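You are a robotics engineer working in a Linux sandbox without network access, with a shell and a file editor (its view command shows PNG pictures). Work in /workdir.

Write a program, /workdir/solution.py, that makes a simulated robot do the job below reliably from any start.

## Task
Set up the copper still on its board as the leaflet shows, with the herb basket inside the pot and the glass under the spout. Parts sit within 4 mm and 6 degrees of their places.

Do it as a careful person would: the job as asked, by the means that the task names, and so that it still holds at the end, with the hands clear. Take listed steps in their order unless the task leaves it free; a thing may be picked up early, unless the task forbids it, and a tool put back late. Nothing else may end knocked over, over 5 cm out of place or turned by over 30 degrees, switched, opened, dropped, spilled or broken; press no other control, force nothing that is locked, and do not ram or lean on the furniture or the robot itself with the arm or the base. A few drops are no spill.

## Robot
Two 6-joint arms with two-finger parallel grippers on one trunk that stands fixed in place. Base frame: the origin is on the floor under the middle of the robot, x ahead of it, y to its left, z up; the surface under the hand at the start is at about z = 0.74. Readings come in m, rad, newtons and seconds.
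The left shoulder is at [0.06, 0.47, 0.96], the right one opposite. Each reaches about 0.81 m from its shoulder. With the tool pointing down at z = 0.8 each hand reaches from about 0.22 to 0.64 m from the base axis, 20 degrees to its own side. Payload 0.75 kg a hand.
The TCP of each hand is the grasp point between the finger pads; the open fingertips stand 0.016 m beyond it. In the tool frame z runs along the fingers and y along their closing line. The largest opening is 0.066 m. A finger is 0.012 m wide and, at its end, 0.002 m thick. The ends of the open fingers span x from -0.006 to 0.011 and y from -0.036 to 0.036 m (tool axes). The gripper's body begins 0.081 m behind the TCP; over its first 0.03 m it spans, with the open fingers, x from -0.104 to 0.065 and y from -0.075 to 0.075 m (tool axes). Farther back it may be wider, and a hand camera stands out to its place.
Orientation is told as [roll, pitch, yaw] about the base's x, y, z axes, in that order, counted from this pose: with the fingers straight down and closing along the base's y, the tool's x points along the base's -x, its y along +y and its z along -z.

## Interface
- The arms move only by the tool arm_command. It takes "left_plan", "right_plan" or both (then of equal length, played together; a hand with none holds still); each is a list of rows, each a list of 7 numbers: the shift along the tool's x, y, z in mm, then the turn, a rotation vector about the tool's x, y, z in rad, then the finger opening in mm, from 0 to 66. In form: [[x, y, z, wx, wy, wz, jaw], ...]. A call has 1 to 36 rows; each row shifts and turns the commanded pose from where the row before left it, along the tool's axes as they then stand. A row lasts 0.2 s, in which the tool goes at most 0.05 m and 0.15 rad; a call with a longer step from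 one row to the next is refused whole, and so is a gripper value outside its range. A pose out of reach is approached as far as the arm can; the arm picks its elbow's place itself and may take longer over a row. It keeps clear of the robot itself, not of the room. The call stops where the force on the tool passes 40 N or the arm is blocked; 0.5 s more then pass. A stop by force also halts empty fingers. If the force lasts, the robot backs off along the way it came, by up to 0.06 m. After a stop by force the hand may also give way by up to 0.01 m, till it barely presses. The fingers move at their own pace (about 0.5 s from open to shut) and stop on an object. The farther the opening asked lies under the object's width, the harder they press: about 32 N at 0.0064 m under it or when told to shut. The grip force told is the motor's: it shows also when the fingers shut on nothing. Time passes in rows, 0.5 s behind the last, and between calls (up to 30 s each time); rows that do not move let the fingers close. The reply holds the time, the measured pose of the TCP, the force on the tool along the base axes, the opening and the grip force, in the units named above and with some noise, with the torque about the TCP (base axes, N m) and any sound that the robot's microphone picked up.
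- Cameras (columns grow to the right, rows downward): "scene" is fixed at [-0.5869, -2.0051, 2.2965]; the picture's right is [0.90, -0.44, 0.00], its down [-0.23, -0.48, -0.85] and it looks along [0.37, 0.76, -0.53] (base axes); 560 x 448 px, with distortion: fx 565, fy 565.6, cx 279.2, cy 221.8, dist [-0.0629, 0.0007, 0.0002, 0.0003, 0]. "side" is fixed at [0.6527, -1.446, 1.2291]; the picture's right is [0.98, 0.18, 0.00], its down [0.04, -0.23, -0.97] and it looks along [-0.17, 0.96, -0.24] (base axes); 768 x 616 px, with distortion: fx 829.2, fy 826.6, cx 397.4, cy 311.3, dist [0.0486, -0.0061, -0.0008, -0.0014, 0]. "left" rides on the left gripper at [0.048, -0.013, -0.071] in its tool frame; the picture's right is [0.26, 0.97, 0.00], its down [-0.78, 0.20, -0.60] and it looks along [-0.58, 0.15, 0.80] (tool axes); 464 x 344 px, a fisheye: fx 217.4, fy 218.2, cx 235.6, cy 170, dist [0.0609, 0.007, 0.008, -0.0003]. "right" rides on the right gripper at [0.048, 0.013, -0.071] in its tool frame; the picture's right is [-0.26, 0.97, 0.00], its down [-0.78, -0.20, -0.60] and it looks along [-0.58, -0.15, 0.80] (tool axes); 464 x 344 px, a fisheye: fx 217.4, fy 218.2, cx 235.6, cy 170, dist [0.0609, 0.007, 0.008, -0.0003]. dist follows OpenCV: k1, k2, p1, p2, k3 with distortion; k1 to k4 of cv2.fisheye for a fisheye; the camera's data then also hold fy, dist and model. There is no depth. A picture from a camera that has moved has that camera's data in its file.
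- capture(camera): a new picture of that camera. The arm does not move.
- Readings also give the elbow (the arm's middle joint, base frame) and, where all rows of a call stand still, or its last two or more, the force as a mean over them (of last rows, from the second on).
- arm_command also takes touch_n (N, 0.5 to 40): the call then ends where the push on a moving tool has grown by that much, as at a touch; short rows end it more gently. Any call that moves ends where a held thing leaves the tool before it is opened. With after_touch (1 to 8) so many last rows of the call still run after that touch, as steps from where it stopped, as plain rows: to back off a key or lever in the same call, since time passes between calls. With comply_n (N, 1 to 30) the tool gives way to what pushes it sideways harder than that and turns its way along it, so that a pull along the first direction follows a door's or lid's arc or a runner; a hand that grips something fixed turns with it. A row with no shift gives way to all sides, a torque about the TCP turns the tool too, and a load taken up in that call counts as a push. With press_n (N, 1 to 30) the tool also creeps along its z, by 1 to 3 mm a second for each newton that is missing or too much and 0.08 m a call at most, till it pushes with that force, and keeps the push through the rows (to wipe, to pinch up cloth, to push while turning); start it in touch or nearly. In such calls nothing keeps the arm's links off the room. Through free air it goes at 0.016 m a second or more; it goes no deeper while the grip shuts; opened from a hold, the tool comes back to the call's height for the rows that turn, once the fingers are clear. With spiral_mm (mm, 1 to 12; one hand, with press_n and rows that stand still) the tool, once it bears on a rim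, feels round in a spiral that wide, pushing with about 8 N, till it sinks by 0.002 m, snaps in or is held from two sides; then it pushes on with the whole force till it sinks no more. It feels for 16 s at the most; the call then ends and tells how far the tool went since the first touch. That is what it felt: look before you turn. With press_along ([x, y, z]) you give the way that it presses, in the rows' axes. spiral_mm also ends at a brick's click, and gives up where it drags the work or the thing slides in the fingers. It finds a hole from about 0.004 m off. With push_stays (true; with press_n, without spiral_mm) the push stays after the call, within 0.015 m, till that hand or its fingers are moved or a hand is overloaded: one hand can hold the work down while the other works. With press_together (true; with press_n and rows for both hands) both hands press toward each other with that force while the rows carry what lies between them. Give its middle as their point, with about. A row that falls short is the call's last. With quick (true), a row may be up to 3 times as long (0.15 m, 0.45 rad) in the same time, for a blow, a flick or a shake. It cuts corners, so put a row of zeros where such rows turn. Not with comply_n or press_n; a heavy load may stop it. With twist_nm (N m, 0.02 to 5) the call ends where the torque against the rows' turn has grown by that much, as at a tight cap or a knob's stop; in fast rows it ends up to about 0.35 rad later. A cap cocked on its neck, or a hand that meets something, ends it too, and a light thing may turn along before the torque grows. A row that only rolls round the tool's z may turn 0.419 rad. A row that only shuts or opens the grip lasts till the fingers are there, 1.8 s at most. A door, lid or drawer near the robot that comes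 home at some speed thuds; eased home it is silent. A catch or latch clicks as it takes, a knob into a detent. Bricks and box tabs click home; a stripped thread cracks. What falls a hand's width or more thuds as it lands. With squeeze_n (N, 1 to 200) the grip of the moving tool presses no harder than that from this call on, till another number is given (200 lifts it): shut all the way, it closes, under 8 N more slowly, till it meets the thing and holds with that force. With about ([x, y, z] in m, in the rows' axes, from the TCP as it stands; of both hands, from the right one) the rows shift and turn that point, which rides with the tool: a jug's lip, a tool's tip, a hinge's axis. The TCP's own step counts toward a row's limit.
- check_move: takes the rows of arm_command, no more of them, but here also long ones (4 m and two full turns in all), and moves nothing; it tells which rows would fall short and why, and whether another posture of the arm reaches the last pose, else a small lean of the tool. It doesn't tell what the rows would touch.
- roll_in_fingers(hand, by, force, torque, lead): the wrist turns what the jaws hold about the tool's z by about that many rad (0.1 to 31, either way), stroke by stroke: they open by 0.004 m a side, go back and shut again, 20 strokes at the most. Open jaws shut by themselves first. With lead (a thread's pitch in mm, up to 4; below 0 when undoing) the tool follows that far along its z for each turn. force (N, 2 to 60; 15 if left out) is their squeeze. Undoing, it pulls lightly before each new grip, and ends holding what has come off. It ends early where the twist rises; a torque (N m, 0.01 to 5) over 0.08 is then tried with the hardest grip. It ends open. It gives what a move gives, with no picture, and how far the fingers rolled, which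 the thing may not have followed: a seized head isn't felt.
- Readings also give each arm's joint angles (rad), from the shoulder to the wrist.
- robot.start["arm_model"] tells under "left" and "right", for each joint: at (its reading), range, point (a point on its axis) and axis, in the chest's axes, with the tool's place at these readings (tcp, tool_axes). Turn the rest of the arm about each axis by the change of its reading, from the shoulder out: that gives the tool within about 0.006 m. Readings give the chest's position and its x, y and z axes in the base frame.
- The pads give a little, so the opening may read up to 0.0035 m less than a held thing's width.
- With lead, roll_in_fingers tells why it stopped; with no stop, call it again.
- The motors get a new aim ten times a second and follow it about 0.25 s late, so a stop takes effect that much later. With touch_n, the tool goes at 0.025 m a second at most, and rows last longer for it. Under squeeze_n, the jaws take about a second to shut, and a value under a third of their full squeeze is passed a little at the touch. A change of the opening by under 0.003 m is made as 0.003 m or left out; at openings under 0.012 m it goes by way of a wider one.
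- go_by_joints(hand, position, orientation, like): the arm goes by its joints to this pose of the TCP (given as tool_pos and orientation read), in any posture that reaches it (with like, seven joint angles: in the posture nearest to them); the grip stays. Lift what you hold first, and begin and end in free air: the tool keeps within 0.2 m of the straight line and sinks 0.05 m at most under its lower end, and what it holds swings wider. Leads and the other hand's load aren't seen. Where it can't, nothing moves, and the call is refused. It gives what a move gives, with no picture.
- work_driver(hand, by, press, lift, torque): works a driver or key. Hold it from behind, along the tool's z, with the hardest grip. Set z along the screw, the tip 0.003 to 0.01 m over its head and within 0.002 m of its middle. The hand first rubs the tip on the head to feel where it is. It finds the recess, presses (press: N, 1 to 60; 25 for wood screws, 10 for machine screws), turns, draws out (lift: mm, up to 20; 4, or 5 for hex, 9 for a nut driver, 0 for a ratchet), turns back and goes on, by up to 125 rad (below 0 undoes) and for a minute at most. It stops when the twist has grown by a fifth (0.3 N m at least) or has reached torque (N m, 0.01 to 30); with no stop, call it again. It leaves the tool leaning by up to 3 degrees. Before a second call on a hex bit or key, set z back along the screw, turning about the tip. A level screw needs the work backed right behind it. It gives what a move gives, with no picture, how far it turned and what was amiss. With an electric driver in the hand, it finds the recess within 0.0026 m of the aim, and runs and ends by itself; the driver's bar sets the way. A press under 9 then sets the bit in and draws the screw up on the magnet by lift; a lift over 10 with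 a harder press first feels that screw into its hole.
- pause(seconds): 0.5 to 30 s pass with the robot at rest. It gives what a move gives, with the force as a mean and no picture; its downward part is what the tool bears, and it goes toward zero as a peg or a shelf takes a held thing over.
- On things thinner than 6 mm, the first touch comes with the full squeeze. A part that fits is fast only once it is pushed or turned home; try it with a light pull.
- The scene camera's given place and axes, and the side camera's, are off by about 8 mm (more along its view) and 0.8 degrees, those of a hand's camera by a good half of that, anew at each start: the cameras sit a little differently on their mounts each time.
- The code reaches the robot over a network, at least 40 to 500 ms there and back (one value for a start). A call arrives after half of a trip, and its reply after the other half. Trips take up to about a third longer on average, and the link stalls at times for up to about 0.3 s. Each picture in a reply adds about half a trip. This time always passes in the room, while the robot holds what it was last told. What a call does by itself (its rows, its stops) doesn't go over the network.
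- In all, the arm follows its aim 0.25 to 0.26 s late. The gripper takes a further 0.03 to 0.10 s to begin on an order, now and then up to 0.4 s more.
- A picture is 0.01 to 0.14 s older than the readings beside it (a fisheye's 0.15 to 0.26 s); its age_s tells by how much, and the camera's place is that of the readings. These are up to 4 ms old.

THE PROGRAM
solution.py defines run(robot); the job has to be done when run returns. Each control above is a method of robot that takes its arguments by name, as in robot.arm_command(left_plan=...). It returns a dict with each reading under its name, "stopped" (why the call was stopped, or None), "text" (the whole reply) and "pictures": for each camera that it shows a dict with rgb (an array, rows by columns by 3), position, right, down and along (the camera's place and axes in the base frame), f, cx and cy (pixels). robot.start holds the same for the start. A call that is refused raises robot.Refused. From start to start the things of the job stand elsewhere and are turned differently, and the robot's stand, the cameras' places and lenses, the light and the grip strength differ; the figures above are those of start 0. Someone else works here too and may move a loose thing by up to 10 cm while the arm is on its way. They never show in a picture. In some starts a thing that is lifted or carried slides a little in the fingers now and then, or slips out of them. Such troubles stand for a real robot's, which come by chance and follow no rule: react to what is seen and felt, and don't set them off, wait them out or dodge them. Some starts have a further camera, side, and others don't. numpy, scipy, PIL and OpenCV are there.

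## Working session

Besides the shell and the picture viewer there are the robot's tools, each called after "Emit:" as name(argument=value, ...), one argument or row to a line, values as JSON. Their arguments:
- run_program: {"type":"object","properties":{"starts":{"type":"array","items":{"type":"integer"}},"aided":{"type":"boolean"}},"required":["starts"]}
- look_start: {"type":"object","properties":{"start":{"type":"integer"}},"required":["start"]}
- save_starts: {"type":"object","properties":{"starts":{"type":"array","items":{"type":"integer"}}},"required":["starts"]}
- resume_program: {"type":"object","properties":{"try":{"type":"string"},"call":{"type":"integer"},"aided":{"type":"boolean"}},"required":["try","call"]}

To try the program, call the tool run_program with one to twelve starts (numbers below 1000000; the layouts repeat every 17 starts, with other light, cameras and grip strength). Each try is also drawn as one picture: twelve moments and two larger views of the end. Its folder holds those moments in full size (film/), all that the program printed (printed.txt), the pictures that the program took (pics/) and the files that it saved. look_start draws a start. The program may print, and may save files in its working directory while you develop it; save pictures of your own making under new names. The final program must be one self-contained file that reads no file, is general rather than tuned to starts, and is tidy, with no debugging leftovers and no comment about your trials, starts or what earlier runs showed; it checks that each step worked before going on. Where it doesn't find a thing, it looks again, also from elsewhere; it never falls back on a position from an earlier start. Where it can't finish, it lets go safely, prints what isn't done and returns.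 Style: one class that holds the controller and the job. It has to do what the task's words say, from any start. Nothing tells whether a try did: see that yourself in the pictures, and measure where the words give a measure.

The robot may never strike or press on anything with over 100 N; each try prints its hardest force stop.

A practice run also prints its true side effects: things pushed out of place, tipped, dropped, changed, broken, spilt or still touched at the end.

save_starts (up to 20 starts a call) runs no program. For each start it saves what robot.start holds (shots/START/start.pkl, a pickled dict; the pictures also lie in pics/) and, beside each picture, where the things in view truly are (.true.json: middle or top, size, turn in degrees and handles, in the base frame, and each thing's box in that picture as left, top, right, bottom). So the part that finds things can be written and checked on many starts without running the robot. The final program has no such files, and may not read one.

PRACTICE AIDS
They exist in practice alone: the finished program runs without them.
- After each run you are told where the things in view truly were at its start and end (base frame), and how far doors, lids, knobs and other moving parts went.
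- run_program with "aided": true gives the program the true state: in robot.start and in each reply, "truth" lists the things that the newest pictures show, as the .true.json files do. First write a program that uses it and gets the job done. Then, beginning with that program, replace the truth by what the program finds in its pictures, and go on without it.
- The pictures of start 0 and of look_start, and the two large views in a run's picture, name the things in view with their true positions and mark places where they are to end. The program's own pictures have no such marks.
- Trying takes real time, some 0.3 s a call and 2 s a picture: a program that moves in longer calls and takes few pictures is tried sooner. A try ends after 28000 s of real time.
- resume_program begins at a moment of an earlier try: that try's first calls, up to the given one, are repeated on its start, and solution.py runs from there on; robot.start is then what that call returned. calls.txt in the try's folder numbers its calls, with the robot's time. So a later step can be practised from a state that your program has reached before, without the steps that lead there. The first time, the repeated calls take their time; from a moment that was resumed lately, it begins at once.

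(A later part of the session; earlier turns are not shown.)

```bash
cd /workdir; cat src/6c_move.py; cat src/6d_plan.py
```

```text
    # ------------------------------------------------------------ moving

    def postures(self, hand, tools):
        """The true joint angles for true tool frames."""
        return joints_for(hand, inverse(self.arm_base(hand)) @ tools)

    def strains(self, hand, tools, spare=0.0):
        return strain(self.postures(hand, tools) - self.arm_errors(hand)[1], spare)

    def reading_for(self, hand, tool):
        """The joint readings at which the tool is truly at a frame."""
        _, zero, _, _, flange, wander, _ = self.arm_errors(hand)
        true = joints = self.postures(hand, tool @ inverse(nudge(flange + wander)))
        for _ in range(2):
            joints = true - self.joint_slack(hand, joints)[0]
        return joints - zero

    def aim_for(self, hand, joints, way):
        """The commanded frame that brings the joints to these readings, each going its way (-1, 0 or 1)."""
        chain = linkage(hand, joints)
        middle, band = servo_lag(weight_torques(hand, chain), self.load_torques(hand, chain))
        rising, falling = self.lag[hand]
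        aim = joints + middle + way * band + ((1 + way) * rising + (1 - way) * falling) / 2
        return linkage(hand, np.clip(aim, JOINT_LOW + 0.002, JOINT_HIGH - 0.002)).tool

    def note(self, reply):
        self.reading = reply
        for hand in HANDS:
            self.moved_to(hand, self.read_joints(hand))
            self.width[hand] = reply[hand + "_grip_width"]

    def send(self, hand, aims, **options):
        """Plays commanded frames as rows; tells why the arm did not go all the way, or None."""
        frames = [self.command[hand]]
        for aim in aims:
            frames += between(frames[-1], aim, 0.048, 0.145)
        for first in range(0, len(frames) - 1, 36):
            batch = frames[first:first + 37]
            rows = [[*(gap(a, b) / [MM, MM, MM, 1, 1, 1]).tolist(), float(self.jaw[hand] / MM)]
                    for a, b in zip(batch, batch[1:])]
            self.note(self.robot.arm_command(**{hand + "_plan": rows}, **options))
            self.command[hand] = batch[-1]
            why = self.reading["stopped"] or "out of reach" in self.reading["text"] and "out of reach"
            if why:
                self.take_control(hand)
                return why
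        return None

    def drive(self, hand, stages, pace=1.0, learn=True):
        """Moves through stages of true tool frames, easing in and out of each, and comes to rest at the last.

        The joints' friction alone can set off a stop by force; if nothing presses then, the rest is done slower.
        """
        aims, joints = [], self.joints[hand]
        for stage in stages:
            path = np.array([joints] + [self.reading_for(hand, tool) for tool in stage])
            tools = [linkage(hand, q).tool for q in path]
            steps = [np.linalg.norm(gap(a, b).reshape(2, 3), axis=1) / [0.034, 0.12] for a, b in zip(tools, tools[1:])]
            length = np.r_[0, np.cumsum(np.max(steps, 1) + 1e-9)]
            t = np.linspace(0, 1, int(1.5 * length[-1] / pace) + 2)
            rows = np.transpose([np.interp(length[-1] * t * t * (3 - 2 * t), length, column) for column in path.T])
            ways = np.sign(np.diff(rows, axis=0)) * (np.ptp(rows, axis=0) > 0.0006)
            aims += [self.aim_for(hand, q, way) for q, way in zip(rows[1:], ways)]
            joints = rows[-1]
        why = self.send(hand, aims + [aims[-1]] * 2 + [self.aim_for(hand, joints, 0)])
        if why and "force" in why and pace > 0.25 and np.linalg.norm(self.reading[hand + "_force"]) < FRICTION:
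            _, i, j = min((np.linalg.norm(self.reading_for(hand, tool) - self.joints[hand]), i, j)
                          for i, stage in enumerate(stages) for j, tool in enumerate(stage))
            return self.drive(hand, [stages[i][j:], *stages[i + 1:]], pace / 2, learn)
        if why:
            raise Stopped(hand, why)
        if learn:
            miss = np.clip(joints - self.joints[hand], -0.03, 0.03)
            self.lag[hand] += 0.7 * miss * np.array([ways[-1] > 0, ways[-1] < 0])
            self.lag[hand] = np.clip(self.lag[hand], -MOST_LAG, MOST_LAG)

    def glide(self, hand, tool, pace=0.5, learn=True):
        """Moves the tool on a straight line."""
        self.drive(hand, [between(self.tool(hand), tool, 0.008, 0.05)], pace, learn)

    def settle(self, hand, tool, tolerance, pace=0.5):
        """Glides to a frame, and makes up for what the soft joints fell short of it."""
        for _ in range(4):
            self.glide(hand, tool, pace)
            if np.linalg.norm(gap(self.tool(hand), tool) * [1, 1, 1, 0.05, 0.05, 0.05]) < tolerance:
                break

    def unsteadiness(self, hand):
        """By what factor a stretched arm comes to rest less exactly than a bent one."""
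        return np.clip(0.9 / max(self.joints[hand][2] - CROOK, 0.1), 1, 1.6) ** 2

    def set_jaw(self, hand, opening, **options):
        self.jaw[hand] = float(np.clip(opening, 0, OPEN))
        self.send(hand, [self.command[hand]] * 3, **options)

    def take_control(self, hand):
        """Sets the commanded frame, which rows only change and a stop resets, to a known one."""
        aim = self.command[hand] = self.aim_for(hand, self.joints[hand], 0)
        with suppress(self.robot.Refused):
            self.note(self.robot.go_by_joints(
                hand=hand, position=aim[:3, 3].tolist(), like=np.insert(self.joints[hand], 2, 0).tolist(),
                orientation=Rotation.from_matrix(aim[:3, :3] @ FINGERS_DOWN).as_euler("xyz").tolist()))

    # ------------------------------------------------------------ routes

    def clouds(self, without=()):
        """Points on all parts that stand on the table."""
        return np.concatenate([[UP * TABLE], self.unsafe] + [
            apply(self.pose(name), SHAPES[name].cloud) for name in self.anchor
            if name not in without and name not in self.held_by])

    def scene(self, hand, without=()):
        """Points on everything that a hand has to keep clear of."""
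        other, load = OTHER[hand], self.load_of(OTHER[hand])
        scene = np.r_[self.clouds(without), arm_cloud(other, self.tool(other), self.width[other])]
        return scene if load is None or load in without else np.r_[scene, apply(self.pose(load), SHAPES[load].cloud)]

    def sweep(self, hand, start, goal, tipping):
        """Tool frames on the way by the joints, or None. A load is tipped at most so much more than the ends ask."""
        first, last = self.postures(hand, np.array([start, goal]))
        base, tools = self.arm_base(hand), []
        for t in np.linspace(0, 1, int(np.abs((last - first) * [1, 1, 1, 0.5, 0.5, 0.4]).max() / 0.03) + 2)[1:]:
            tool = base @ linkage(hand, first + t * (last - first)).tool
            up = tool[:3, :3] @ unit((1 - t) * start[2, :3] + t * goal[2, :3])
            excess = np.arccos(np.clip(up[2], -1, 1)) - tipping
            if excess > 0:
                righted = rotation(unit(np.cross(up, UP)) * excess) @ tool[:3, :3]
                tool = frame(apply(tool, -UP * WRIST), righted) @ frame(UP * WRIST)
            tools.append(tool)
        steps = np.abs(np.diff(np.r_[[first], self.postures(hand, np.array(tools))], axis=0))
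        easy = np.isfinite(self.strains(hand, np.array(tools), -0.1))
        cramped = easy.argmax()  # the way may lead out of a cramped posture, but not into one
        return tools if easy[max(cramped, 2):].all() and steps[cramped:].max() < 0.25 and steps.max() < 0.5 else None

    def escapes(self, hand, tool):
        """Frames above a tool frame and drawn back from it."""
        inward = unit((SHOULDER[hand] - apply(tool, -UP * WRIST)) * [1, 1, 0])
        shifts = [(0.04, 0), (0.09, 0), (0.16, 0), (0.05, 0.04), (0.11, 0.06), (0.19, 0.08), (0.27, 0.13), (0.02, 0.1),
                  (0.1, 0.17)]
        tools = np.array([frame(UP * up + inward * back) @ tool for up, back in shifts] + [backed(tool, 0.07)])
        return list(tools[np.isfinite(self.strains(hand, tools))])

    def route(self, hand, goal, margin=0.02, tipping=np.pi):
        """Stages from here to a goal: the shortest way over a few frames whose sweeps are free, or None."""
        start, scene, name = self.tool(hand), self.scene(hand), self.load_of(hand)
        load = name and (SHAPES[name], self.own_pose(name))
        nodes = [start, goal, *self.escapes(hand, start), *self.escapes(hand, goal)] + [PARK[hand]] * (not name)
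        width = max(self.width[hand], self.jaw[hand])
        ends = [(end, room(hand, end, width, scene, load)) for end in (start, goal)]

        def is_free(tool):
            needed = min(clear - 1.5 * MM + 0.2 * np.linalg.norm(gap(end, tool) * [1, 1, 1, 0.1, 0.1, 0.1])
                         for end, clear in ends)
            return room(hand, tool, width, scene, load) >= min(margin, needed)

        joints = self.postures(hand, np.array(nodes))
        lengths = np.linalg.norm((joints[:, None] - joints) * [1, 1, 1, 0.3, 0.3, 0.2], axis=-1) + 0.08
        for i, node in enumerate(nodes[2:], 2):
            if not is_free(node):
                lengths[i], lengths[:, i] = np.inf, np.inf
        sweeps = {}
        while True:
            before = dijkstra(lengths, indices=0, return_predecessors=True)[1]
            if before[1] < 0:
                return None
            legs = [(before[1], 1)]
            while legs[0][0] != 0:
                legs.insert(0, (before[legs[0][0]], legs[0][0]))
            for leg in (leg for leg in legs if leg not in sweeps):
                tools = self.sweep(hand, nodes[leg[0]], nodes[leg[1]], tipping)
                if tools is None or not all(is_free(tool) for tool in tools[1::4] + tools):
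                    lengths[leg] = np.inf
                    break
                sweeps[leg] = tools
            else:
                return [sweeps[leg] for leg in legs]

    def travel(self, hand, goal):
        """Takes the widest free way to a goal, slower where it is narrow, and keeps a load level if it can."""
        name = self.load_of(hand)
        limit = MOST_TIPPING.get(name, np.pi) if self.dead_ends[name] < 4 else np.pi
        for tipping in [t for t in (0, 25 * DEG, np.pi) if t <= limit] if name else [np.pi]:
            for margin, pace in ((0.02, 0.75 if name else 1.0), (0.012, 0.75), (0.007, 0.6), (0.003, 0.4)):
                stages = self.route(hand, goal, margin, tipping)
                if stages:
                    return self.drive(hand, stages, pace)
        self.dead_ends[name] += 1
        raise Failure(f"the {hand} arm finds no free way")

    def park(self, hand):
        """Takes a hand to its side of the table; a load stays as level as it is."""
        goal = PARK[hand]
        if self.load_of(hand):
            axes = frame(axes=self.tool(hand)[:3, :3])
            goals = np.array([frame(goal[:3, 3] + [0.08, 0, 0]) @ spin(angle) @ axes for angle in AZIMUTHS])
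            goal = goals[self.strains(hand, goals).argmin()]
        if np.linalg.norm(gap(self.tool(hand), goal)[:3]) > 0.03:
            self.travel(hand, goal)

    # ------------------------------------------------------------ planning

    def has_seat(self, name):
        return PARTS[name].support in self.anchor and (name != "pipe" or "cooler" in self.anchor)

    def seat(self, name):
        """Where a part belongs, by the places of the parts that bear it."""
        part = PARTS[name]
        support = self.pose(part.support)
        if name != "pipe":
            return frame(apply(support, part.seat + UP * part.entry) - UP * part.entry) @ spin(heading(support))
        top, inlet = (apply(self.pose(below), UP * SHAPES[below].high[2]) for below in ("head", "cooler"))
        span = inlet - top
        height = top[2] - SHAPES["head"].high[2] + part.seat[2]
        return frame([*(top + 0.3 * span)[:2], height]) @ spin(np.arctan2(span[1], span[0])) @ frame(
            [-0.3 * PIPE_SPAN * MM, 0, 0])

    def is_near_seat(self, name):
        return self.has_seat(name) and np.linalg.norm(self.pose(name)[:3, 3] - self.seat(name)[:3, 3]) < 0.03

    def bearing_costs(self, hand, name, tools):
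        """How awkward it is to bear a part at tool frames; far out, the shoulder can hardly lift it."""
        overload = shoulder_torques(hand, tools, PARTS[name].mass) - self.easy_torque[hand]
        return self.strains(hand, tools) + 4 * np.maximum(overload, 0) ** 2

    def reach_costs(self, hand, name, tools, lift):
        return (self.bearing_costs(hand, name, tools) + 0.4 * self.strains(hand, raised(tools, lift), -0.04)
                + 0.2 * self.strains(hand, backed(tools), -0.04))

    def hold_costs(self, hand, name, holds, pose, lift, scene):
        """Adds to the costs of holds on a part what it takes to reach it at a pose, to lift it, and to back off."""
        frames, openings, costs = holds
        tools = pose @ frames
        costs = costs + self.reach_costs(hand, name, tools, lift)
        for failed in self.shunned[hand]:
            costs += 1.5 * np.exp(-((tools - failed) ** 2 * [3, 3, 3, 300]).sum((1, 2)))
        scene = scene[(np.linalg.norm(scene - pose[:3, 3], axis=1) < 0.36) | (scene[:, 2] > 0.9)]
        for i in np.flatnonzero(np.isfinite(costs)):
            clear = np.inf
            for tool in (tools[i], backed(tools[i], 0.02), backed(tools[i]), raised(tools[i], lift)):
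                if clear > GRAZE:
                    clear = min(clear, room(hand, tool, openings[i], scene))
            costs[i] += 2.5 * max(1 - clear / 0.016, 0) ** 2 + 2 * (clear < 2 * MM) + 8 * (clear <= 0)
            if clear <= GRAZE:
                costs[i] = np.inf
        return costs

    def seat_costs(self, hand, name, holds, scene):
        """For each hold, what it takes to seat a part with it, and how the part is tipped for that."""
        costs = []
        for tip in PARTS[name].tips:
            if not costs or costs[0].min() > 3:
                costs.append(7 * lean(tip) + self.hold_costs(hand, name, holds, self.seat(name) @ tip,
                                                             PARTS[name].entry + HOVER, scene))
        return np.min(costs, 0), np.array(PARTS[name].tips)[np.argmin(costs, 0)]

    def present_holds(self, name):
        """The hold that a hand has on a part, for each turn that leaves the part as it is."""
        frames = np.array([turn @ inverse(self.own_pose(name)) for turn in same_turns(name)])
        return frames, np.full(len(frames), self.width[self.held_by[name]] + LEAST_RELEASE), np.zeros(len(frames))

    def release_opening(self, hand):
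        """How wide the fingers may open where they are."""
        scene = self.scene(hand, [self.load_of(hand)])
        openings = np.minimum(self.width[hand] + np.array([0.014, 0.011, 0.008, LEAST_RELEASE]), OPEN)
        rooms = [min(hand_room(self.tool(hand), wide, scene), 2.5 * MM) for wide in openings]
        return openings[np.argmax(rooms)]

    def is_toppled(self, name):
        return lean(self.pose(name)) > 35 * DEG

    def stopovers(self, name, scene):
        """Poses at which a part can change hands: on the free table if it stands safely, or in the air."""
        turns = [spin(angle) for angle in turns_of(name, 15 * DEG)] if name in PERIOD else [np.eye(4)]
        poses, unsteady = [], name in ("pipe", "thermometer")
        if not unsteady:
            spots = free_spots(name, scene)
            poses = [frame(spot) @ turn for spot in spots[::len(spots) * len(turns) // 1200 + 1] for turn in turns]
        if self.is_toppled(name):
            turns += [spin(way) @ frame(axes=rotation([0, tilt * DEG, 0]))
                      for way in AZIMUTHS[::6] for tilt in (45, 90)]
        if unsteady or self.is_toppled(name):
            tree, middles = cKDTree(scene), product((0.33, 0.42, 0.51), (-0.22, -0.11, 0, 0.11, 0.22), (0.95, 1.03))
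            aloft = [frame(middle) @ turn @ frame(-middle_of(name)) for middle in middles for turn in turns]
            poses += [pose for pose in aloft if tree.query(apply(pose, SHAPES[name].cloud[::9]))[0].min() > 0.06]
        return poses

    def handover_cost(self, name, pose, giver, holds, giving, taking):
        """The best pair of holds that keeps two hands apart: its cost and the giver's hold."""
        part, taker = PARTS[name], OTHER[giver]
        best = np.inf, 0
        for i in np.argsort(giving)[:40]:
            if giving[i] + taking.min() >= best[0]:
                break
            arm = arm_cloud(giver, pose @ holds[0][i], holds[1][i], 1)
            for j in np.argsort(taking)[:80]:
                if giving[i] + taking[j] >= best[0]:
                    break
                clear = min(hand_room(backed(pose @ part.frames[j], back), part.opening[j], arm) for back in (0, 0.03))
                if clear > 4 * MM:
                    best = min(best, (giving[i] + taking[j] + 1.5 * max(1 - clear / 0.014, 0) ** 2, i))
        return best

    def best_way(self, name, holds):
        """Chooses a hand and one of its holds, and the stopover that the part needs on its way, if any."""
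        scene, seat = self.clouds([name]), self.seat(name)
        best = SimpleNamespace(cost=np.inf)
        for hand in holds:
            costs, tips = self.seat_costs(hand, name, holds[hand], scene)
            hold = costs.argmin()
            if costs[hold] < best.cost:
                best = SimpleNamespace(cost=costs[hold], hand=hand, hold=hold, tip=tips[hold], stopover=None)
        if best.cost < STOPOVER_COST + 0.3:
            return best
        part, onward = graspable(name), {}
        for hand in HANDS:
            placing = self.seat_costs(hand, name, (part.frames, part.width + LEAST_RELEASE, part.cost), scene)[0]
            if self.is_toppled(name):  # once it is in a common grasp, it may stop over again
                placing = np.minimum(placing, np.where(part.cost < RESCUE, part.cost + 2 * STOPOVER_COST, np.inf))
            onward[hand] = part.frames, part.opening, best_of_kind(name, placing)

        def least(hand, frames, _, costs, pose):
            usable = np.isfinite(costs)
            return (costs[usable] + self.bearing_costs(hand, name, pose @ frames[usable])).min(initial=np.inf)

        ranked = []
        for pose in self.stopovers(name, scene):
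            aloft = pose[2, 3] > TABLE + 0.02
            second = {hand: least(hand, *onward[hand], pose) for hand in HANDS}
            for giver in holds:
                taker = OTHER[giver] if aloft else min(HANDS, key=second.get)
                near = 0.1 * np.linalg.norm(pose[:3, 3] - seat[:3, 3]) + 0.2 * lean(pose)
                cost = least(giver, *holds[giver], pose) + second[taker] + near
                ranked.append((cost, len(ranked), pose, giver, taker))
        for rank, (cost, _, pose, giver, taker) in enumerate(sorted(ranked)[:40]):
            if cost + STOPOVER_COST >= best.cost or rank >= 8 and np.isfinite(best.cost):
                break
            giving = self.hold_costs(giver, name, holds[giver], pose, HOVER, scene)
            taking = self.hold_costs(taker, name, onward[taker], pose, HOVER, scene)
            cost, hold = giving.min() + taking.min(), giving.argmin()
            if pose[2, 3] > TABLE + 0.02:
                cost, hold = self.handover_cost(name, pose, giver, holds[giver], giving, taking)
            if cost + STOPOVER_COST < best.cost:
                best = SimpleNamespace(cost=cost + STOPOVER_COST, hand=giver, hold=hold, tip=np.eye(4), stopover=pose)
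        if not np.isfinite(best.cost):
            raise Failure(f"no hand can bring the {name} to its place")
        return best

    def best_grasp(self, name):
        """The hand and the grasp with which to take a part, from the table or from the other hand."""
        part, pose, giver = graspable(name), self.pose(name), self.held_by.get(name)
        scene = self.clouds([name])
        if giver:
            scene = np.r_[scene, arm_cloud(giver, self.tool(giver), self.width[giver] + LEAST_RELEASE, 1)]
        holds, lift = (part.frames, part.opening, part.cost), 0 if giver else self.lift_for(name)
        taking = {hand: self.hold_costs(hand, name, holds, pose, lift, scene) for hand in HANDS if hand != giver}
        way = self.best_way(name, {hand: (part.frames, part.width + LEAST_RELEASE, best_of_kind(name, costs))
                                   for hand, costs in taking.items()})
        return way.hand, name, np.where(part.kind == part.kind[way.hold], taking[way.hand], np.inf).argmin()

    def lift_for(self, name):
        """How far a part has to rise to come free of what it stands in."""
        return HOVER + (PARTS[name].entry if self.is_near_seat(name) or name == "pipe" else 0)

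    def watch(self, hand, target, subjects, earlier=(), keep_clear=(), distances=(0.17, 0.21, 0.26, 0.32), dip=0.5):
        """Brings a camera to where it sees parts round a target well, across the earlier lines of sight, and looks."""
        self.jaw[hand] = OPEN
        tools, ways, distance = viewpoints(self.mount(hand), target, np.array(distances))
        travel = np.linalg.norm((self.postures(hand, tools) - self.joints[hand]) * [1, 1, 1, 0.3, 0.3, 0.3], axis=1)
        costs = self.strains(hand, tools, 0.05) + 6 * distance + 1.5 * (np.arcsin(-ways[:, 2]) - dip) ** 2
        costs += 0.15 * travel
        for way in earlier:
            costs += 2 * (unit(ways[:, :2]) @ unit(way[:2])) ** 2 + 2 * np.exp(10 * (ways @ way - 1))
        if not subjects:  # a search needs the whole picture round the target
            costs -= 8 * (ways * (tools @ self.mount(hand))[:, :3, 2]).sum(1)
        other = OTHER[hand]
        scene = np.concatenate([self.scene(hand)] + [arm_cloud(other, tool, OPEN) for tool in keep_clear])
        marks = {}
        for name in subjects:
            cloud = apply(self.pose(name), SHAPES[name].cloud)
            marks[name] = cloud[np.argsort(np.linalg.norm(cloud - target, axis=1))[:240:10]]
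        if subjects[:1] == ["cooler"]:
            marks["spout"] = apply(self.pose("cooler"), SPOUT_BACK)
            costs += (ways @ self.pose("cooler")[:3, 0]) ** 2
        screens = [(name, SHAPES[name], inverse(self.pose(name))) for name in self.anchor] + [
            (None, model, inverse(pose)) for model, pose in hand_pieces(self.tool(other), self.width[other])]

        def hidden(name, tool):
            eye = (tool @ self.mount(hand))[:3, 3]
            fingers = [(None, model, inverse(pose)) for model, pose in hand_pieces(tool, OPEN)[1:]]
            return np.any([blocked(model, apply(back, eye), apply(back, marks[name]))
                           for screen, model, back in screens + fingers
                           if screen not in subjects or name == "spout"], 0).mean()

        choices = []
        for i in np.argsort(costs)[:np.isfinite(costs).sum()][:500]:
            if len(choices) >= 40 or choices and min(choices)[0] < costs[i]:
                break
            if room(hand, tools[i], OPEN, scene) > 0.024:
                choices.append((costs[i] + 4 * max((hidden(name, tools[i]) for name in marks), default=0), i))
        for _, i in sorted(choices)[:5]:
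            stages = self.route(hand, tools[i])
            with suppress(Failure):
                if stages:
                    self.drive(hand, stages)
                    view = self.look(hand)
                    view.way = ways[i]
                    return view
        raise Failure(f"the {hand} camera finds no place to look from")
```

```bash
cd /workdir; sed -n 1,260p src/6e_job.py
```

```text
    # ------------------------------------------------------------ looking for things

    def free_hands(self, point):
        """The empty hands, the nearest to a point first."""
        return sorted((hand for hand in HANDS if not self.load_of(hand)),
                      key=lambda hand: np.linalg.norm(SHOULDER[hand] - point))

    def tour(self, repeat=0):
        """Takes pictures all over the table with the empty hands; each repeat does so from other places."""
        views, hands = [], self.free_hands(SHOULDER["left"])
        self.jaw.update(dict.fromkeys(hands, OPEN))
        for hand in HANDS:
            self.park(hand)
        for hand in hands:
            for x, y, z, azimuth, tilt in SURVEY:
                place = (np.array([x, y, z]) + repeat * SURVEY_SHIFT) * [1, SIDE[hand], 1]
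                tool = frame(place, aimed(azimuth * SIDE[hand] * DEG, tilt * DEG))
                with suppress(Failure):
                    if room(hand, tool, OPEN, self.scene(hand)) > 0.025:
                        self.travel(hand, tool)
                        views.append(self.look(hand) if self.anchor else self.picture(hand))
            self.park(hand)
        return views

    def survey(self):
        for repeat in range(3):
            views = self.tour(repeat)
            middle = [view for hand in HANDS for view in [view for view in views if view.hand == hand][:3]]
            with suppress(Failure):
                return self.make_sense(views, middle)
        raise Impasse("the board is nowhere to be seen")

    def lose(self, name):
        """Drops a part from the known ones; its last pose tells where to look for it."""
        if name in self.anchor:
            if name in self.unproven:
                self.mirages[name].append(self.pose(name)[:3, 3])
            if name not in self.unproven or name not in self.last_seen:
                self.last_seen[name] = self.pose(name)
            del self.anchor[name]
            self.held_by.pop(name, None)
            self.done.discard(name)

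    def look_round(self, name):
        """Looks for a part round its last place, from more and more sides, and stays above where it may be."""
        model, views = SHAPES[name], []
        centre = np.r_[apply(self.last_seen[name], middle_of(name))[:2], TABLE]
        radius = np.linalg.norm((model.high - model.low)[:2]) / 2
        area = np.mgrid[-0.3:0.3:0.012, -0.3:0.3:0.012, 0:1].reshape(3, -1).T
        self.unsafe = centre + UP * model.high[2] + area[np.linalg.norm(area, axis=1) < 0.11 + radius]
        hands = self.free_hands(centre)
        for round_of_looks in ((hands[0],) * 3, (hands[0], hands[-1], hands[-1])):
            for hand in round_of_looks:
                with suppress(Failure):
                    self.park(OTHER[hand])
                    views.append(self.watch(hand, centre, [], [view.way for view in views], dip=0.9,
                                            distances=0.8 * radius + np.array([0.22, 0.27, 0.33, 0.39])))
            self.search([name], views, centre, fallen=True)
            if name in self.anchor:
                break
        self.unsafe = area[:0]
        return views

    def find_again(self, name):
        """Looks for a part round the spot where it was last seen, and then everywhere."""
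        self.searches[name] += 1
        views = self.look_round(name) if name in self.last_seen else []
        if name not in self.anchor:
            views += self.tour(self.searches[name] - 1)
            self.replay(views, list(self.anchor))
            self.search([name], views, fallen=True)
        if name in self.anchor:
            self.replay(views, [name])
            self.searches[name] = 0

    def take_stock(self):
        """Sees to it that all things on the table are where they are thought to be."""
        suspects = self.suspects()
        for hand in HANDS if suspects else ():
            with suppress(Failure):
                self.withdraw(hand)
        for name in suspects:
            self.suspicion[name] = 0
            if name in self.done and "board" not in suspects:
                self.inspect(name, self.free_hands(self.pose(name)[:3, 3])[:1])
            else:
                self.lose(name)
        for name in COLOUR_OF:
            while name not in self.anchor and self.searches[name] < (1 if name in ("holder", "rest") else 2):
                self.find_again(name)

    def check_scene(self):
        for name in self.suspects():
            raise Failure(f"the {name} seems to have moved")

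    def make_out_spout(self):
        """Looks at the cooler from all sides until it is clear where its spout points."""
        views = []
        while self.clarity["cooler"] < 15:
            supports = [view.fits["cooler"].support for view in views if "cooler" in view.fits]
            if len(views) == 6 or len(views) >= 2 and max(supports, default=0) < 0.4:
                raise Lost("cooler")
            middle = apply(self.pose("cooler"), UP * 0.03)
            ways = [view.way for view in views]
            views.append(self.watch(self.free_hands(middle)[0], middle, ["cooler"], ways, dip=0.7))
            pose, self.clarity["cooler"] = self.best_turn("cooler", self.pose("cooler"), views)
            self.believe("cooler", pose, self.resting_doubt("cooler", pose, 2, 4))

    def sees(self, hand, name):
        fit = self.look(hand).fits.get(name)
        return bool(fit and fit.good)

    def confirm(self, hand, name):
        """Makes sure that a part is where it is thought to be, or near it. One in the fingers is still there."""
        for shift, turn in [(0, 0), (4, 4)] + [(8, 15), (4, 25)] * (name in self.held_by):
            self.loosen(name, self.play_of(name, shift, turn) * (shift > 0))
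            if self.sees(hand, name):
                return
        if name not in self.held_by or self.is_empty(self.held_by[name], name):
            raise Lost(name)

    def inspect(self, name, hands):
        """Makes sure of a part's pose from where the hands are, or else from other places."""
        if any([self.sees(hand, name) for hand in hands]):
            return
        ways, top = [], apply(self.pose(name), UP * SHAPES[name].high[2] * 0.7)
        self.loosen(name, spread(3, 3))
        for hand in (*hands, *hands):
            with suppress(Failure):
                view = self.watch(hand, top, [name], ways)
                ways.append(view.way)
                if name in view.fits and view.fits[name].good:
                    return
        raise Lost(name)

    def play_of(self, name, shift, turn):
        """The covariance of a part that may have shifted and turned by so many mm and degrees."""
        if name not in self.held_by:
            return self.resting_doubt(name, self.pose(name), shift, turn)
        about_pads = carried(frame(-PAD) @ self.own_pose(name))
        return about_pads @ spread([shift, 0.3 * shift, shift], [0.4 * turn, turn, 0.4 * turn]) @ about_pads.T

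    # ------------------------------------------------------------ handling

    def approach(self, hand, name, grasp):
        """Brings the open fingers round a part, looking again at each step."""
        afar = raised(backed(self.pose(name) @ grasp, 0.09), 0.03)
        if np.isfinite(self.strains(hand, afar)) and room(hand, afar, self.jaw[hand], self.scene(hand)) > 0.02:
            self.travel(hand, afar)
            self.confirm(hand, name)
        self.travel(hand, backed(self.pose(name) @ grasp))
        self.confirm(hand, name)
        self.check_scene()
        outside = self.tool(hand)
        try:
            for back, tolerance in ((0.024, 2 * MM), (0, 1.2 * MM)):
                self.settle(hand, backed(self.pose(name) @ grasp, back), tolerance)
                self.confirm(hand, name)
            if np.linalg.norm(gap(self.tool(hand), self.pose(name) @ grasp)[:3]) > 1.5 * MM:
                self.settle(hand, self.pose(name) @ grasp, MM)
        except Failure:
            self.glide(hand, outside)
            raise

    def pick(self, hand, name, index):
        """Takes a part from the table, from its seat or from the other hand."""
        part, giver, lift = PARTS[name], self.held_by.get(name), self.lift_for(name)
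        if not giver:
            self.park(OTHER[hand])
        self.jaw[hand], self.attempt = part.opening[index], (hand, self.pose(name) @ part.frames[index])
        self.approach(hand, name, part.frames[index])
        in_hand = inverse(self.tool(hand)) @ self.pose(name)
        self.set_jaw(hand, 0)
        if not -7 * MM < self.width[hand] - part.width[index] < 3 * MM:
            self.set_jaw(hand, part.opening[index])
            self.glide(hand, backed(self.tool(hand)))
            raise Failure(f"the fingers did not close on the {name}")
        self.believe(name, in_hand, spread(0.5, 0.5), hand)
        if giver:
            self.set_jaw(giver, self.release_opening(giver))
            self.glide(giver, backed(self.tool(giver)))
        else:
            self.glide(hand, raised(self.tool(hand), lift), learn=False)
        self.loosen(name, self.play_of(name, 1.5, 5))
        self.confirm(hand, name)

    def is_empty(self, hand, name):
        return self.width[hand] < max(0.3 * PARTS[name].width.min(), 2 * MM)

    def check_hold(self, hand, name):
        """Finds out how a part sits in the fingers after a move."""
        if self.is_empty(hand, name):
            raise Lost(name)
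        self.loosen(name, self.play_of(name, 0.5, 1.5))
        self.confirm(hand, name)

    def lined_up(self, name, target):
        """The pose of a held part that has its leads where they are at the target; it may keep a small lean."""
        pose, leads = self.pose(name), PARTS[name].leads
        if name == "thermometer" or lean(inverse(target) @ pose) > 2 * DEG:
            return target
        now, wanted = apply(pose, leads), apply(target, leads)
        a, b = ((points - points.mean(0))[:, :2] @ [1, 1j] for points in (now, wanted))
        return frame(wanted.mean(0)) @ spin(np.angle((b * a.conj()).sum())) @ frame(-now.mean(0)) @ pose

    def offset(self, name, target):
        """How far a part's leads are beside their places at the target, and how far above them."""
        misses = apply(self.pose(name), PARTS[name].leads) - apply(target, PARTS[name].leads)
        return np.linalg.norm(misses[:, :2], axis=1).max(), misses[:, 2].max()

    def bring(self, hand, name, pose, tolerance):
        """Brings a held part to a pose; its height matters less than its place."""
        tool = pose @ inverse(self.own_pose(name))
        if not np.isfinite(self.strains(hand, tool, -0.03)):
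            raise Failure(f"the {hand} arm does not reach far enough with the {name}")
        for _ in range(4):
            self.glide(hand, tool)
            beside, over = self.offset(name, pose)
            if beside < tolerance and abs(over) < 2.5 * tolerance * self.unsteadiness(hand):
                break
        self.loosen(name, self.play_of(name, 0.1, 0.3))

    def insert(self, hand, name, turn):
        """Lowers a held part into its seat while the other hand's camera watches."""
        part = PARTS[name]
        subjects = [name, part.support] + ["cooler"] * (name == "pipe")
        distances = (0.13,) * (name in ("basket", "thermometer")) + (0.17, 0.21, 0.26, 0.32)

        def above(height):
            return raised(self.seat(name) @ turn, height)

        self.travel(hand, above(part.entry + HOVER) @ inverse(self.own_pose(name)))
        self.check_hold(hand, name)
        mouth = apply(above(part.entry + 0.004), part.leads).mean(0)
        last = above(0) @ inverse(self.own_pose(name))
        ways = []
        for attempt in range(4):
            self.check_scene()
            ways.append(self.watch(OTHER[hand], mouth, subjects, ways[-1:], [last, backed(last)], distances).way)
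            self.check_scene()
            if lean(inverse(above(0)) @ self.pose(name)) > 12 * DEG:
                raise Failure(f"the {name} has turned in the fingers")
            hover = 4 * MM * self.unsteadiness(hand) if attempt else 9 * MM
            self.bring(hand, name, above(part.entry + hover), MM)
            self.look(hand)
            if attempt and self.line_up(hand, name, subjects, above):
                if self.lower(hand, name, above):
                    return self.let_go(hand, name, self.seat(name)[2, 3])
                self.glide(hand, raised(self.tool(hand), 0.007 - self.offset(name, above(part.entry))[1]), 0.3, False)
                self.loosen(name, self.play_of(name, 1, 6))
                self.check_hold(hand, name)
        raise Failure(f"the {name} does not go into its seat")

    def line_up(self, hand, name, subjects, above):
        """Brings a part right over its seat; tells whether the watching camera bears that out."""
        entry, hover = PARTS[name].entry, 3 * MM * self.unsteadiness(hand)
        for tolerance in np.array([0.8, 0.8, 0.9, 1.1, 1.3, 1.5]) * MM:
            fits = self.look(OTHER[hand]).fits
            unsure = [subject for subject in subjects if subject in fits and fits[subject].support < 0.42]
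```

```bash
cd /workdir; sed -n 260,500p src/6e_job.py
```

```text
            unsure = [subject for subject in subjects if subject in fits and fits[subject].support < 0.42]
            beside, over = self.offset(name, above(entry))
            for subject in unsure:
                self.loosen(subject, self.play_of(subject, 2, 5))
            if not unsure:
                if beside < tolerance and over < 1.8 * hover:
                    break
                self.bring(hand, name, self.lined_up(name, above(entry + hover)), tolerance - 0.1 * MM)
            self.look(hand)
        return not unsure

    def lower(self, hand, name, above):
        """Lowers a part step by step; tells whether it went down to its seat."""
        heights = PARTS[name].entry - np.array([6, 12, 25]) * MM
        for height in [*heights[heights > 3 * MM], -MM]:
            self.glide(hand, self.lined_up(name, above(height)) @ inverse(self.own_pose(name)), 0.2, learn=False)
            target = above(max(height, 0))
            held_up = self.offset(name, target)[1] > 2.5 * MM
            self.loosen(name, self.play_of(name, 1, 5 if held_up else 1))
            self.look(hand)
            self.look(OTHER[hand])
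            beside, over = self.offset(name, target)
            askew = lean(inverse(target) @ self.pose(name))
            lag = 3.5 if height < 0 else 7.5 if height < 6 * MM else 4.5  # deep in its seat it may rub
            if beside > 2.8 * MM or over > lag * MM or askew > 5 * DEG:
                return False
        return True

    def let_go(self, hand, name, height):
        """Opens the fingers and backs off; a part that is about upright comes to stand at that height."""
        pose = self.pose(name)
        unrest = spread(1.5, 4 if name == "thermometer" or lean(pose) > 5 * DEG else [1, 1, 2])
        if lean(pose) < 0.3:
            pose = frame([*pose[:2, 3], height]) @ spin(heading(pose))
        self.set_jaw(hand, self.release_opening(hand))
        self.believe(name, pose, unrest)
        self.look(hand)
        self.glide(hand, backed(self.tool(hand)))
        self.loosen(name, unrest / 2)

    def set_down(self, hand, name, pose):
        """Stands a held part on the table."""
        self.travel(hand, raised(pose, HOVER) @ inverse(self.own_pose(name)))
        self.check_hold(hand, name)
        self.bring(hand, name, raised(pose, 0.005), MM)
        self.look(hand)
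        self.glide(hand, self.lined_up(name, pose) @ inverse(self.own_pose(name)), 0.2, learn=False)
        self.let_go(hand, name, pose[2, 3])
        self.inspect(name, [hand])

    def put_away(self, hand, name):
        """Puts a held part on a free spot of the table, lying if it cannot stand."""
        scene, grip = self.clouds(), inverse(self.own_pose(name))
        lying = {"pipe": [[np.pi / 2, 0, 0], [-np.pi / 2, 0, 0]], "thermometer": [[63 * DEG, 0, 0]]}
        rests = [laid(name, turn) @ same for turn in lying.get(name, [np.zeros(3)]) for same in same_turns(name)[::8]]
        poses = np.array([frame([*spot[:2], 0]) @ spin(angle) @ rest for spot in free_spots(name, scene)[::3]
                          for angle in np.arange(0, 6.28, 0.5) for rest in rests]).reshape(-1, 4, 4)
        costs = self.reach_costs(hand, name, poses @ grip, HOVER)
        for i in np.argsort(costs)[:min(np.isfinite(costs).sum(), 3000):10]:
            if room(hand, poses[i] @ grip, self.release_opening(hand), scene) > 2 * MM:
                return self.set_down(hand, name, poses[i])
        raise Failure(f"there is no room for the {name}")

    def lay_off(self, hand, name):
        """Lowers a held part straight onto whatever is under it, and lets go."""
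        tool, scene, load = self.tool(hand), self.scene(hand), (SHAPES[name], self.own_pose(name))
        while room(hand, tool, self.width[hand], scene, load) > MM:
            tool = raised(tool, -MM)
        with suppress(Failure):
            self.glide(hand, tool, 0.3, learn=False)
        self.let_go(hand, name, (tool @ load[1])[2, 3])

    def give_way(self, hand, name):
        """After a stop under a heavy load: asks less of the shoulder from now on, and stands a low part down."""
        torque = shoulder_torques(hand, self.tool(hand), PARTS[name].mass)
        if torque > EASY_TORQUE:
            self.easy_torque[hand] = min(self.easy_torque[hand], torque - 1)
            if self.pose(name)[2, 3] < TABLE + 0.016:
                self.lay_off(hand, name)

    def withdraw(self, hand):
        """Takes a hand up and out of the way; an empty one opens first."""
        if not self.load_of(hand):
            self.set_jaw(hand, max(self.jaw[hand], self.release_opening(hand)))
        above = [tool for tool in self.escapes(hand, self.tool(hand)) if tool[2, 3] < 1.05]
        if above and self.tool(hand)[2, 3] < 0.92:
            with suppress(Failure):
                self.travel(hand, max(above, key=lambda tool: tool[2, 3]))
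        self.park(hand)

    def deliver(self, name):
        """Takes a held part to its seat, or as far as a stopover."""
        hand = self.held_by[name]
        self.park(OTHER[hand])
        holds = self.present_holds(name)
        way = self.best_way(name, {hand: holds})
        turn = way.tip @ same_turns(name)[way.hold]
        self.attempt = hand, (self.seat(name) if way.stopover is None else way.stopover) @ way.tip @ holds[0][way.hold]
        if way.stopover is None:
            self.insert(hand, name, turn)
            self.inspect(name, [hand, OTHER[hand]])
        elif way.stopover[2, 3] < TABLE + 0.02:
            self.set_down(hand, name, way.stopover @ turn)
        else:
            self.travel(hand, way.stopover @ holds[0][way.hold])
            self.check_hold(hand, name)
            self.pick(*self.best_grasp(name))

    def is_home(self, name):
        """Whether a part sits in its seat; one that did so is allowed for the unrest of its estimate."""
        if name in self.held_by or name not in self.anchor or not self.has_seat(name):
            return False
        seat, pose = self.seat(name), self.pose(name)
        turn = wrapped(heading(pose) - heading(seat), PERIOD[name]) if name in PERIOD else 0
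        shift, angle = (5.5 * MM, 6 * DEG) if name in self.done else (3.5 * MM, 3.5 * DEG)
        return np.linalg.norm(pose[:3, 3] - seat[:3, 3]) < shift and max(abs(turn), lean(pose)) < angle

    def next_part(self):
        """The first part of the leaflet that is not in its place; one in the fingers goes first."""
        self.done = {name for name in PARTS if self.is_home(name)}
        return next((name for name in [*self.held_by, *PARTS] if name not in self.done), None)

    def topmost(self, name):
        """The part that has to come off first if this one is to be moved."""
        for cover in COVERS.get(name, ()):
            if cover in self.anchor and self.is_near_seat(cover) and self.pose(cover)[2, 3] > TABLE + 0.015:
                return self.topmost(cover)
        return name

    def measure(self, name):
        """Takes a part's pose anew, from two sides."""
        middle, ways = apply(self.pose(name), middle_of(name)), []
        self.loosen(name, spread(2, 2))
        for hand in self.free_hands(middle):
            with suppress(Failure):
                ways.append(self.watch(hand, middle, [name], ways).way)

    def find_grasp(self, name):
        """Plans how to take a part; if there is no way, looks closer, and then searches for the part anew."""
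        with suppress(Failure):
            return self.best_grasp(name)
        self.measure(name)
        try:
            return self.best_grasp(name)
        except Failure:
            self.lose(name)
            raise

    def advance(self, name):
        """Does the next thing that brings a part nearer to its seat."""
        self.take_stock()
        if name not in self.anchor or not self.has_seat(name):
            raise Impasse(f"the {name} or its seat is nowhere to be seen")
        if name not in self.held_by and self.topmost(name) != name:
            self.measure(name)
        if name != self.next_part():
            return
        if name in self.held_by:
            in_turn = self.done >= set(list(PARTS)[:list(PARTS).index(name)])
            return self.deliver(name) if in_turn else self.put_away(self.held_by[name], name)
        name = self.topmost(name)
        if name == "cooler":
            self.make_out_spout()
        self.pick(*self.find_grasp(name))

    def review(self):
        """Looks at the finished still from both sides."""
        for name in PARTS:
            self.loosen(name, spread(0.7, 0.7))
        for hand in HANDS:
            self.park(OTHER[hand])
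            middle = apply(self.pose("board"), UP * 0.15)
            ways = []
            for _ in range(2):
                ways.append(self.watch(hand, middle, ["pipe", "glass"], ways, distances=(0.28, 0.34, 0.4), dip=0.4).way)
        self.take_stock()

    def recover(self, failure):
        """After a failed step: draws empty hands back, and notes what has gone missing."""
        if self.attempt:
            self.shunned[self.attempt[0]].append(self.attempt[1])
        lost = [failure.name] if isinstance(failure, Lost) and failure.name not in self.held_by else []
        for name, hand in list(self.held_by.items()):
            self.set_jaw(hand, 0)
            if self.is_empty(hand, name):
                self.lose(name)
            elif isinstance(failure, Stopped) and failure.hand == hand:
                with suppress(Failure):
                    self.give_way(hand, name)
        for hand in HANDS:
            if not self.load_of(hand):
                with suppress(Failure):
                    self.withdraw(hand)
        for name in lost:
            self.lose(name)

    def assemble(self):
        """Works through the leaflet until a last look finds all parts in their places."""
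        steps, reviewed = Counter(), False
        while True:
            name, self.attempt = self.next_part(), None
            steps[name] += 1
            if name is None and (reviewed or steps[name] > 4):
                return
            if steps[name] > MOST_STEPS + 3 * (name in self.held_by):
                raise Impasse(f"the {name} cannot be brought to its place")
            try:
                self.advance(name) if name else self.review()
                reviewed = name is None
            except Failure as failure:
                print(f"Trouble with the {name or 'last look'}: {failure}")
                self.recover(failure)

    def finish(self):
        """Puts down what is still held, takes the hands away and tells what is not done."""
        for name, hand in list(self.held_by.items()):
            for way in (self.put_away, self.put_away, self.lay_off):
                with suppress(Failure, self.robot.Refused):
                    if name in self.held_by:
                        way(hand, name)
        for hand in HANDS:
            with suppress(Failure, self.robot.Refused):
                self.withdraw(hand)
        undone = [name for name in PARTS if not self.is_home(name)]
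        print("Not in place: " + ", ".join(undone) if undone else "The still is set up.")

    def build(self):
        try:
            for hand in HANDS:
                self.take_control(hand)
            self.survey()
            self.assemble()
        except (Impasse, Failure, self.robot.Refused) as reason:
            print(f"Giving up: {reason}")
        self.finish()


def run(robot):
    StillBuilder(robot).build()
```

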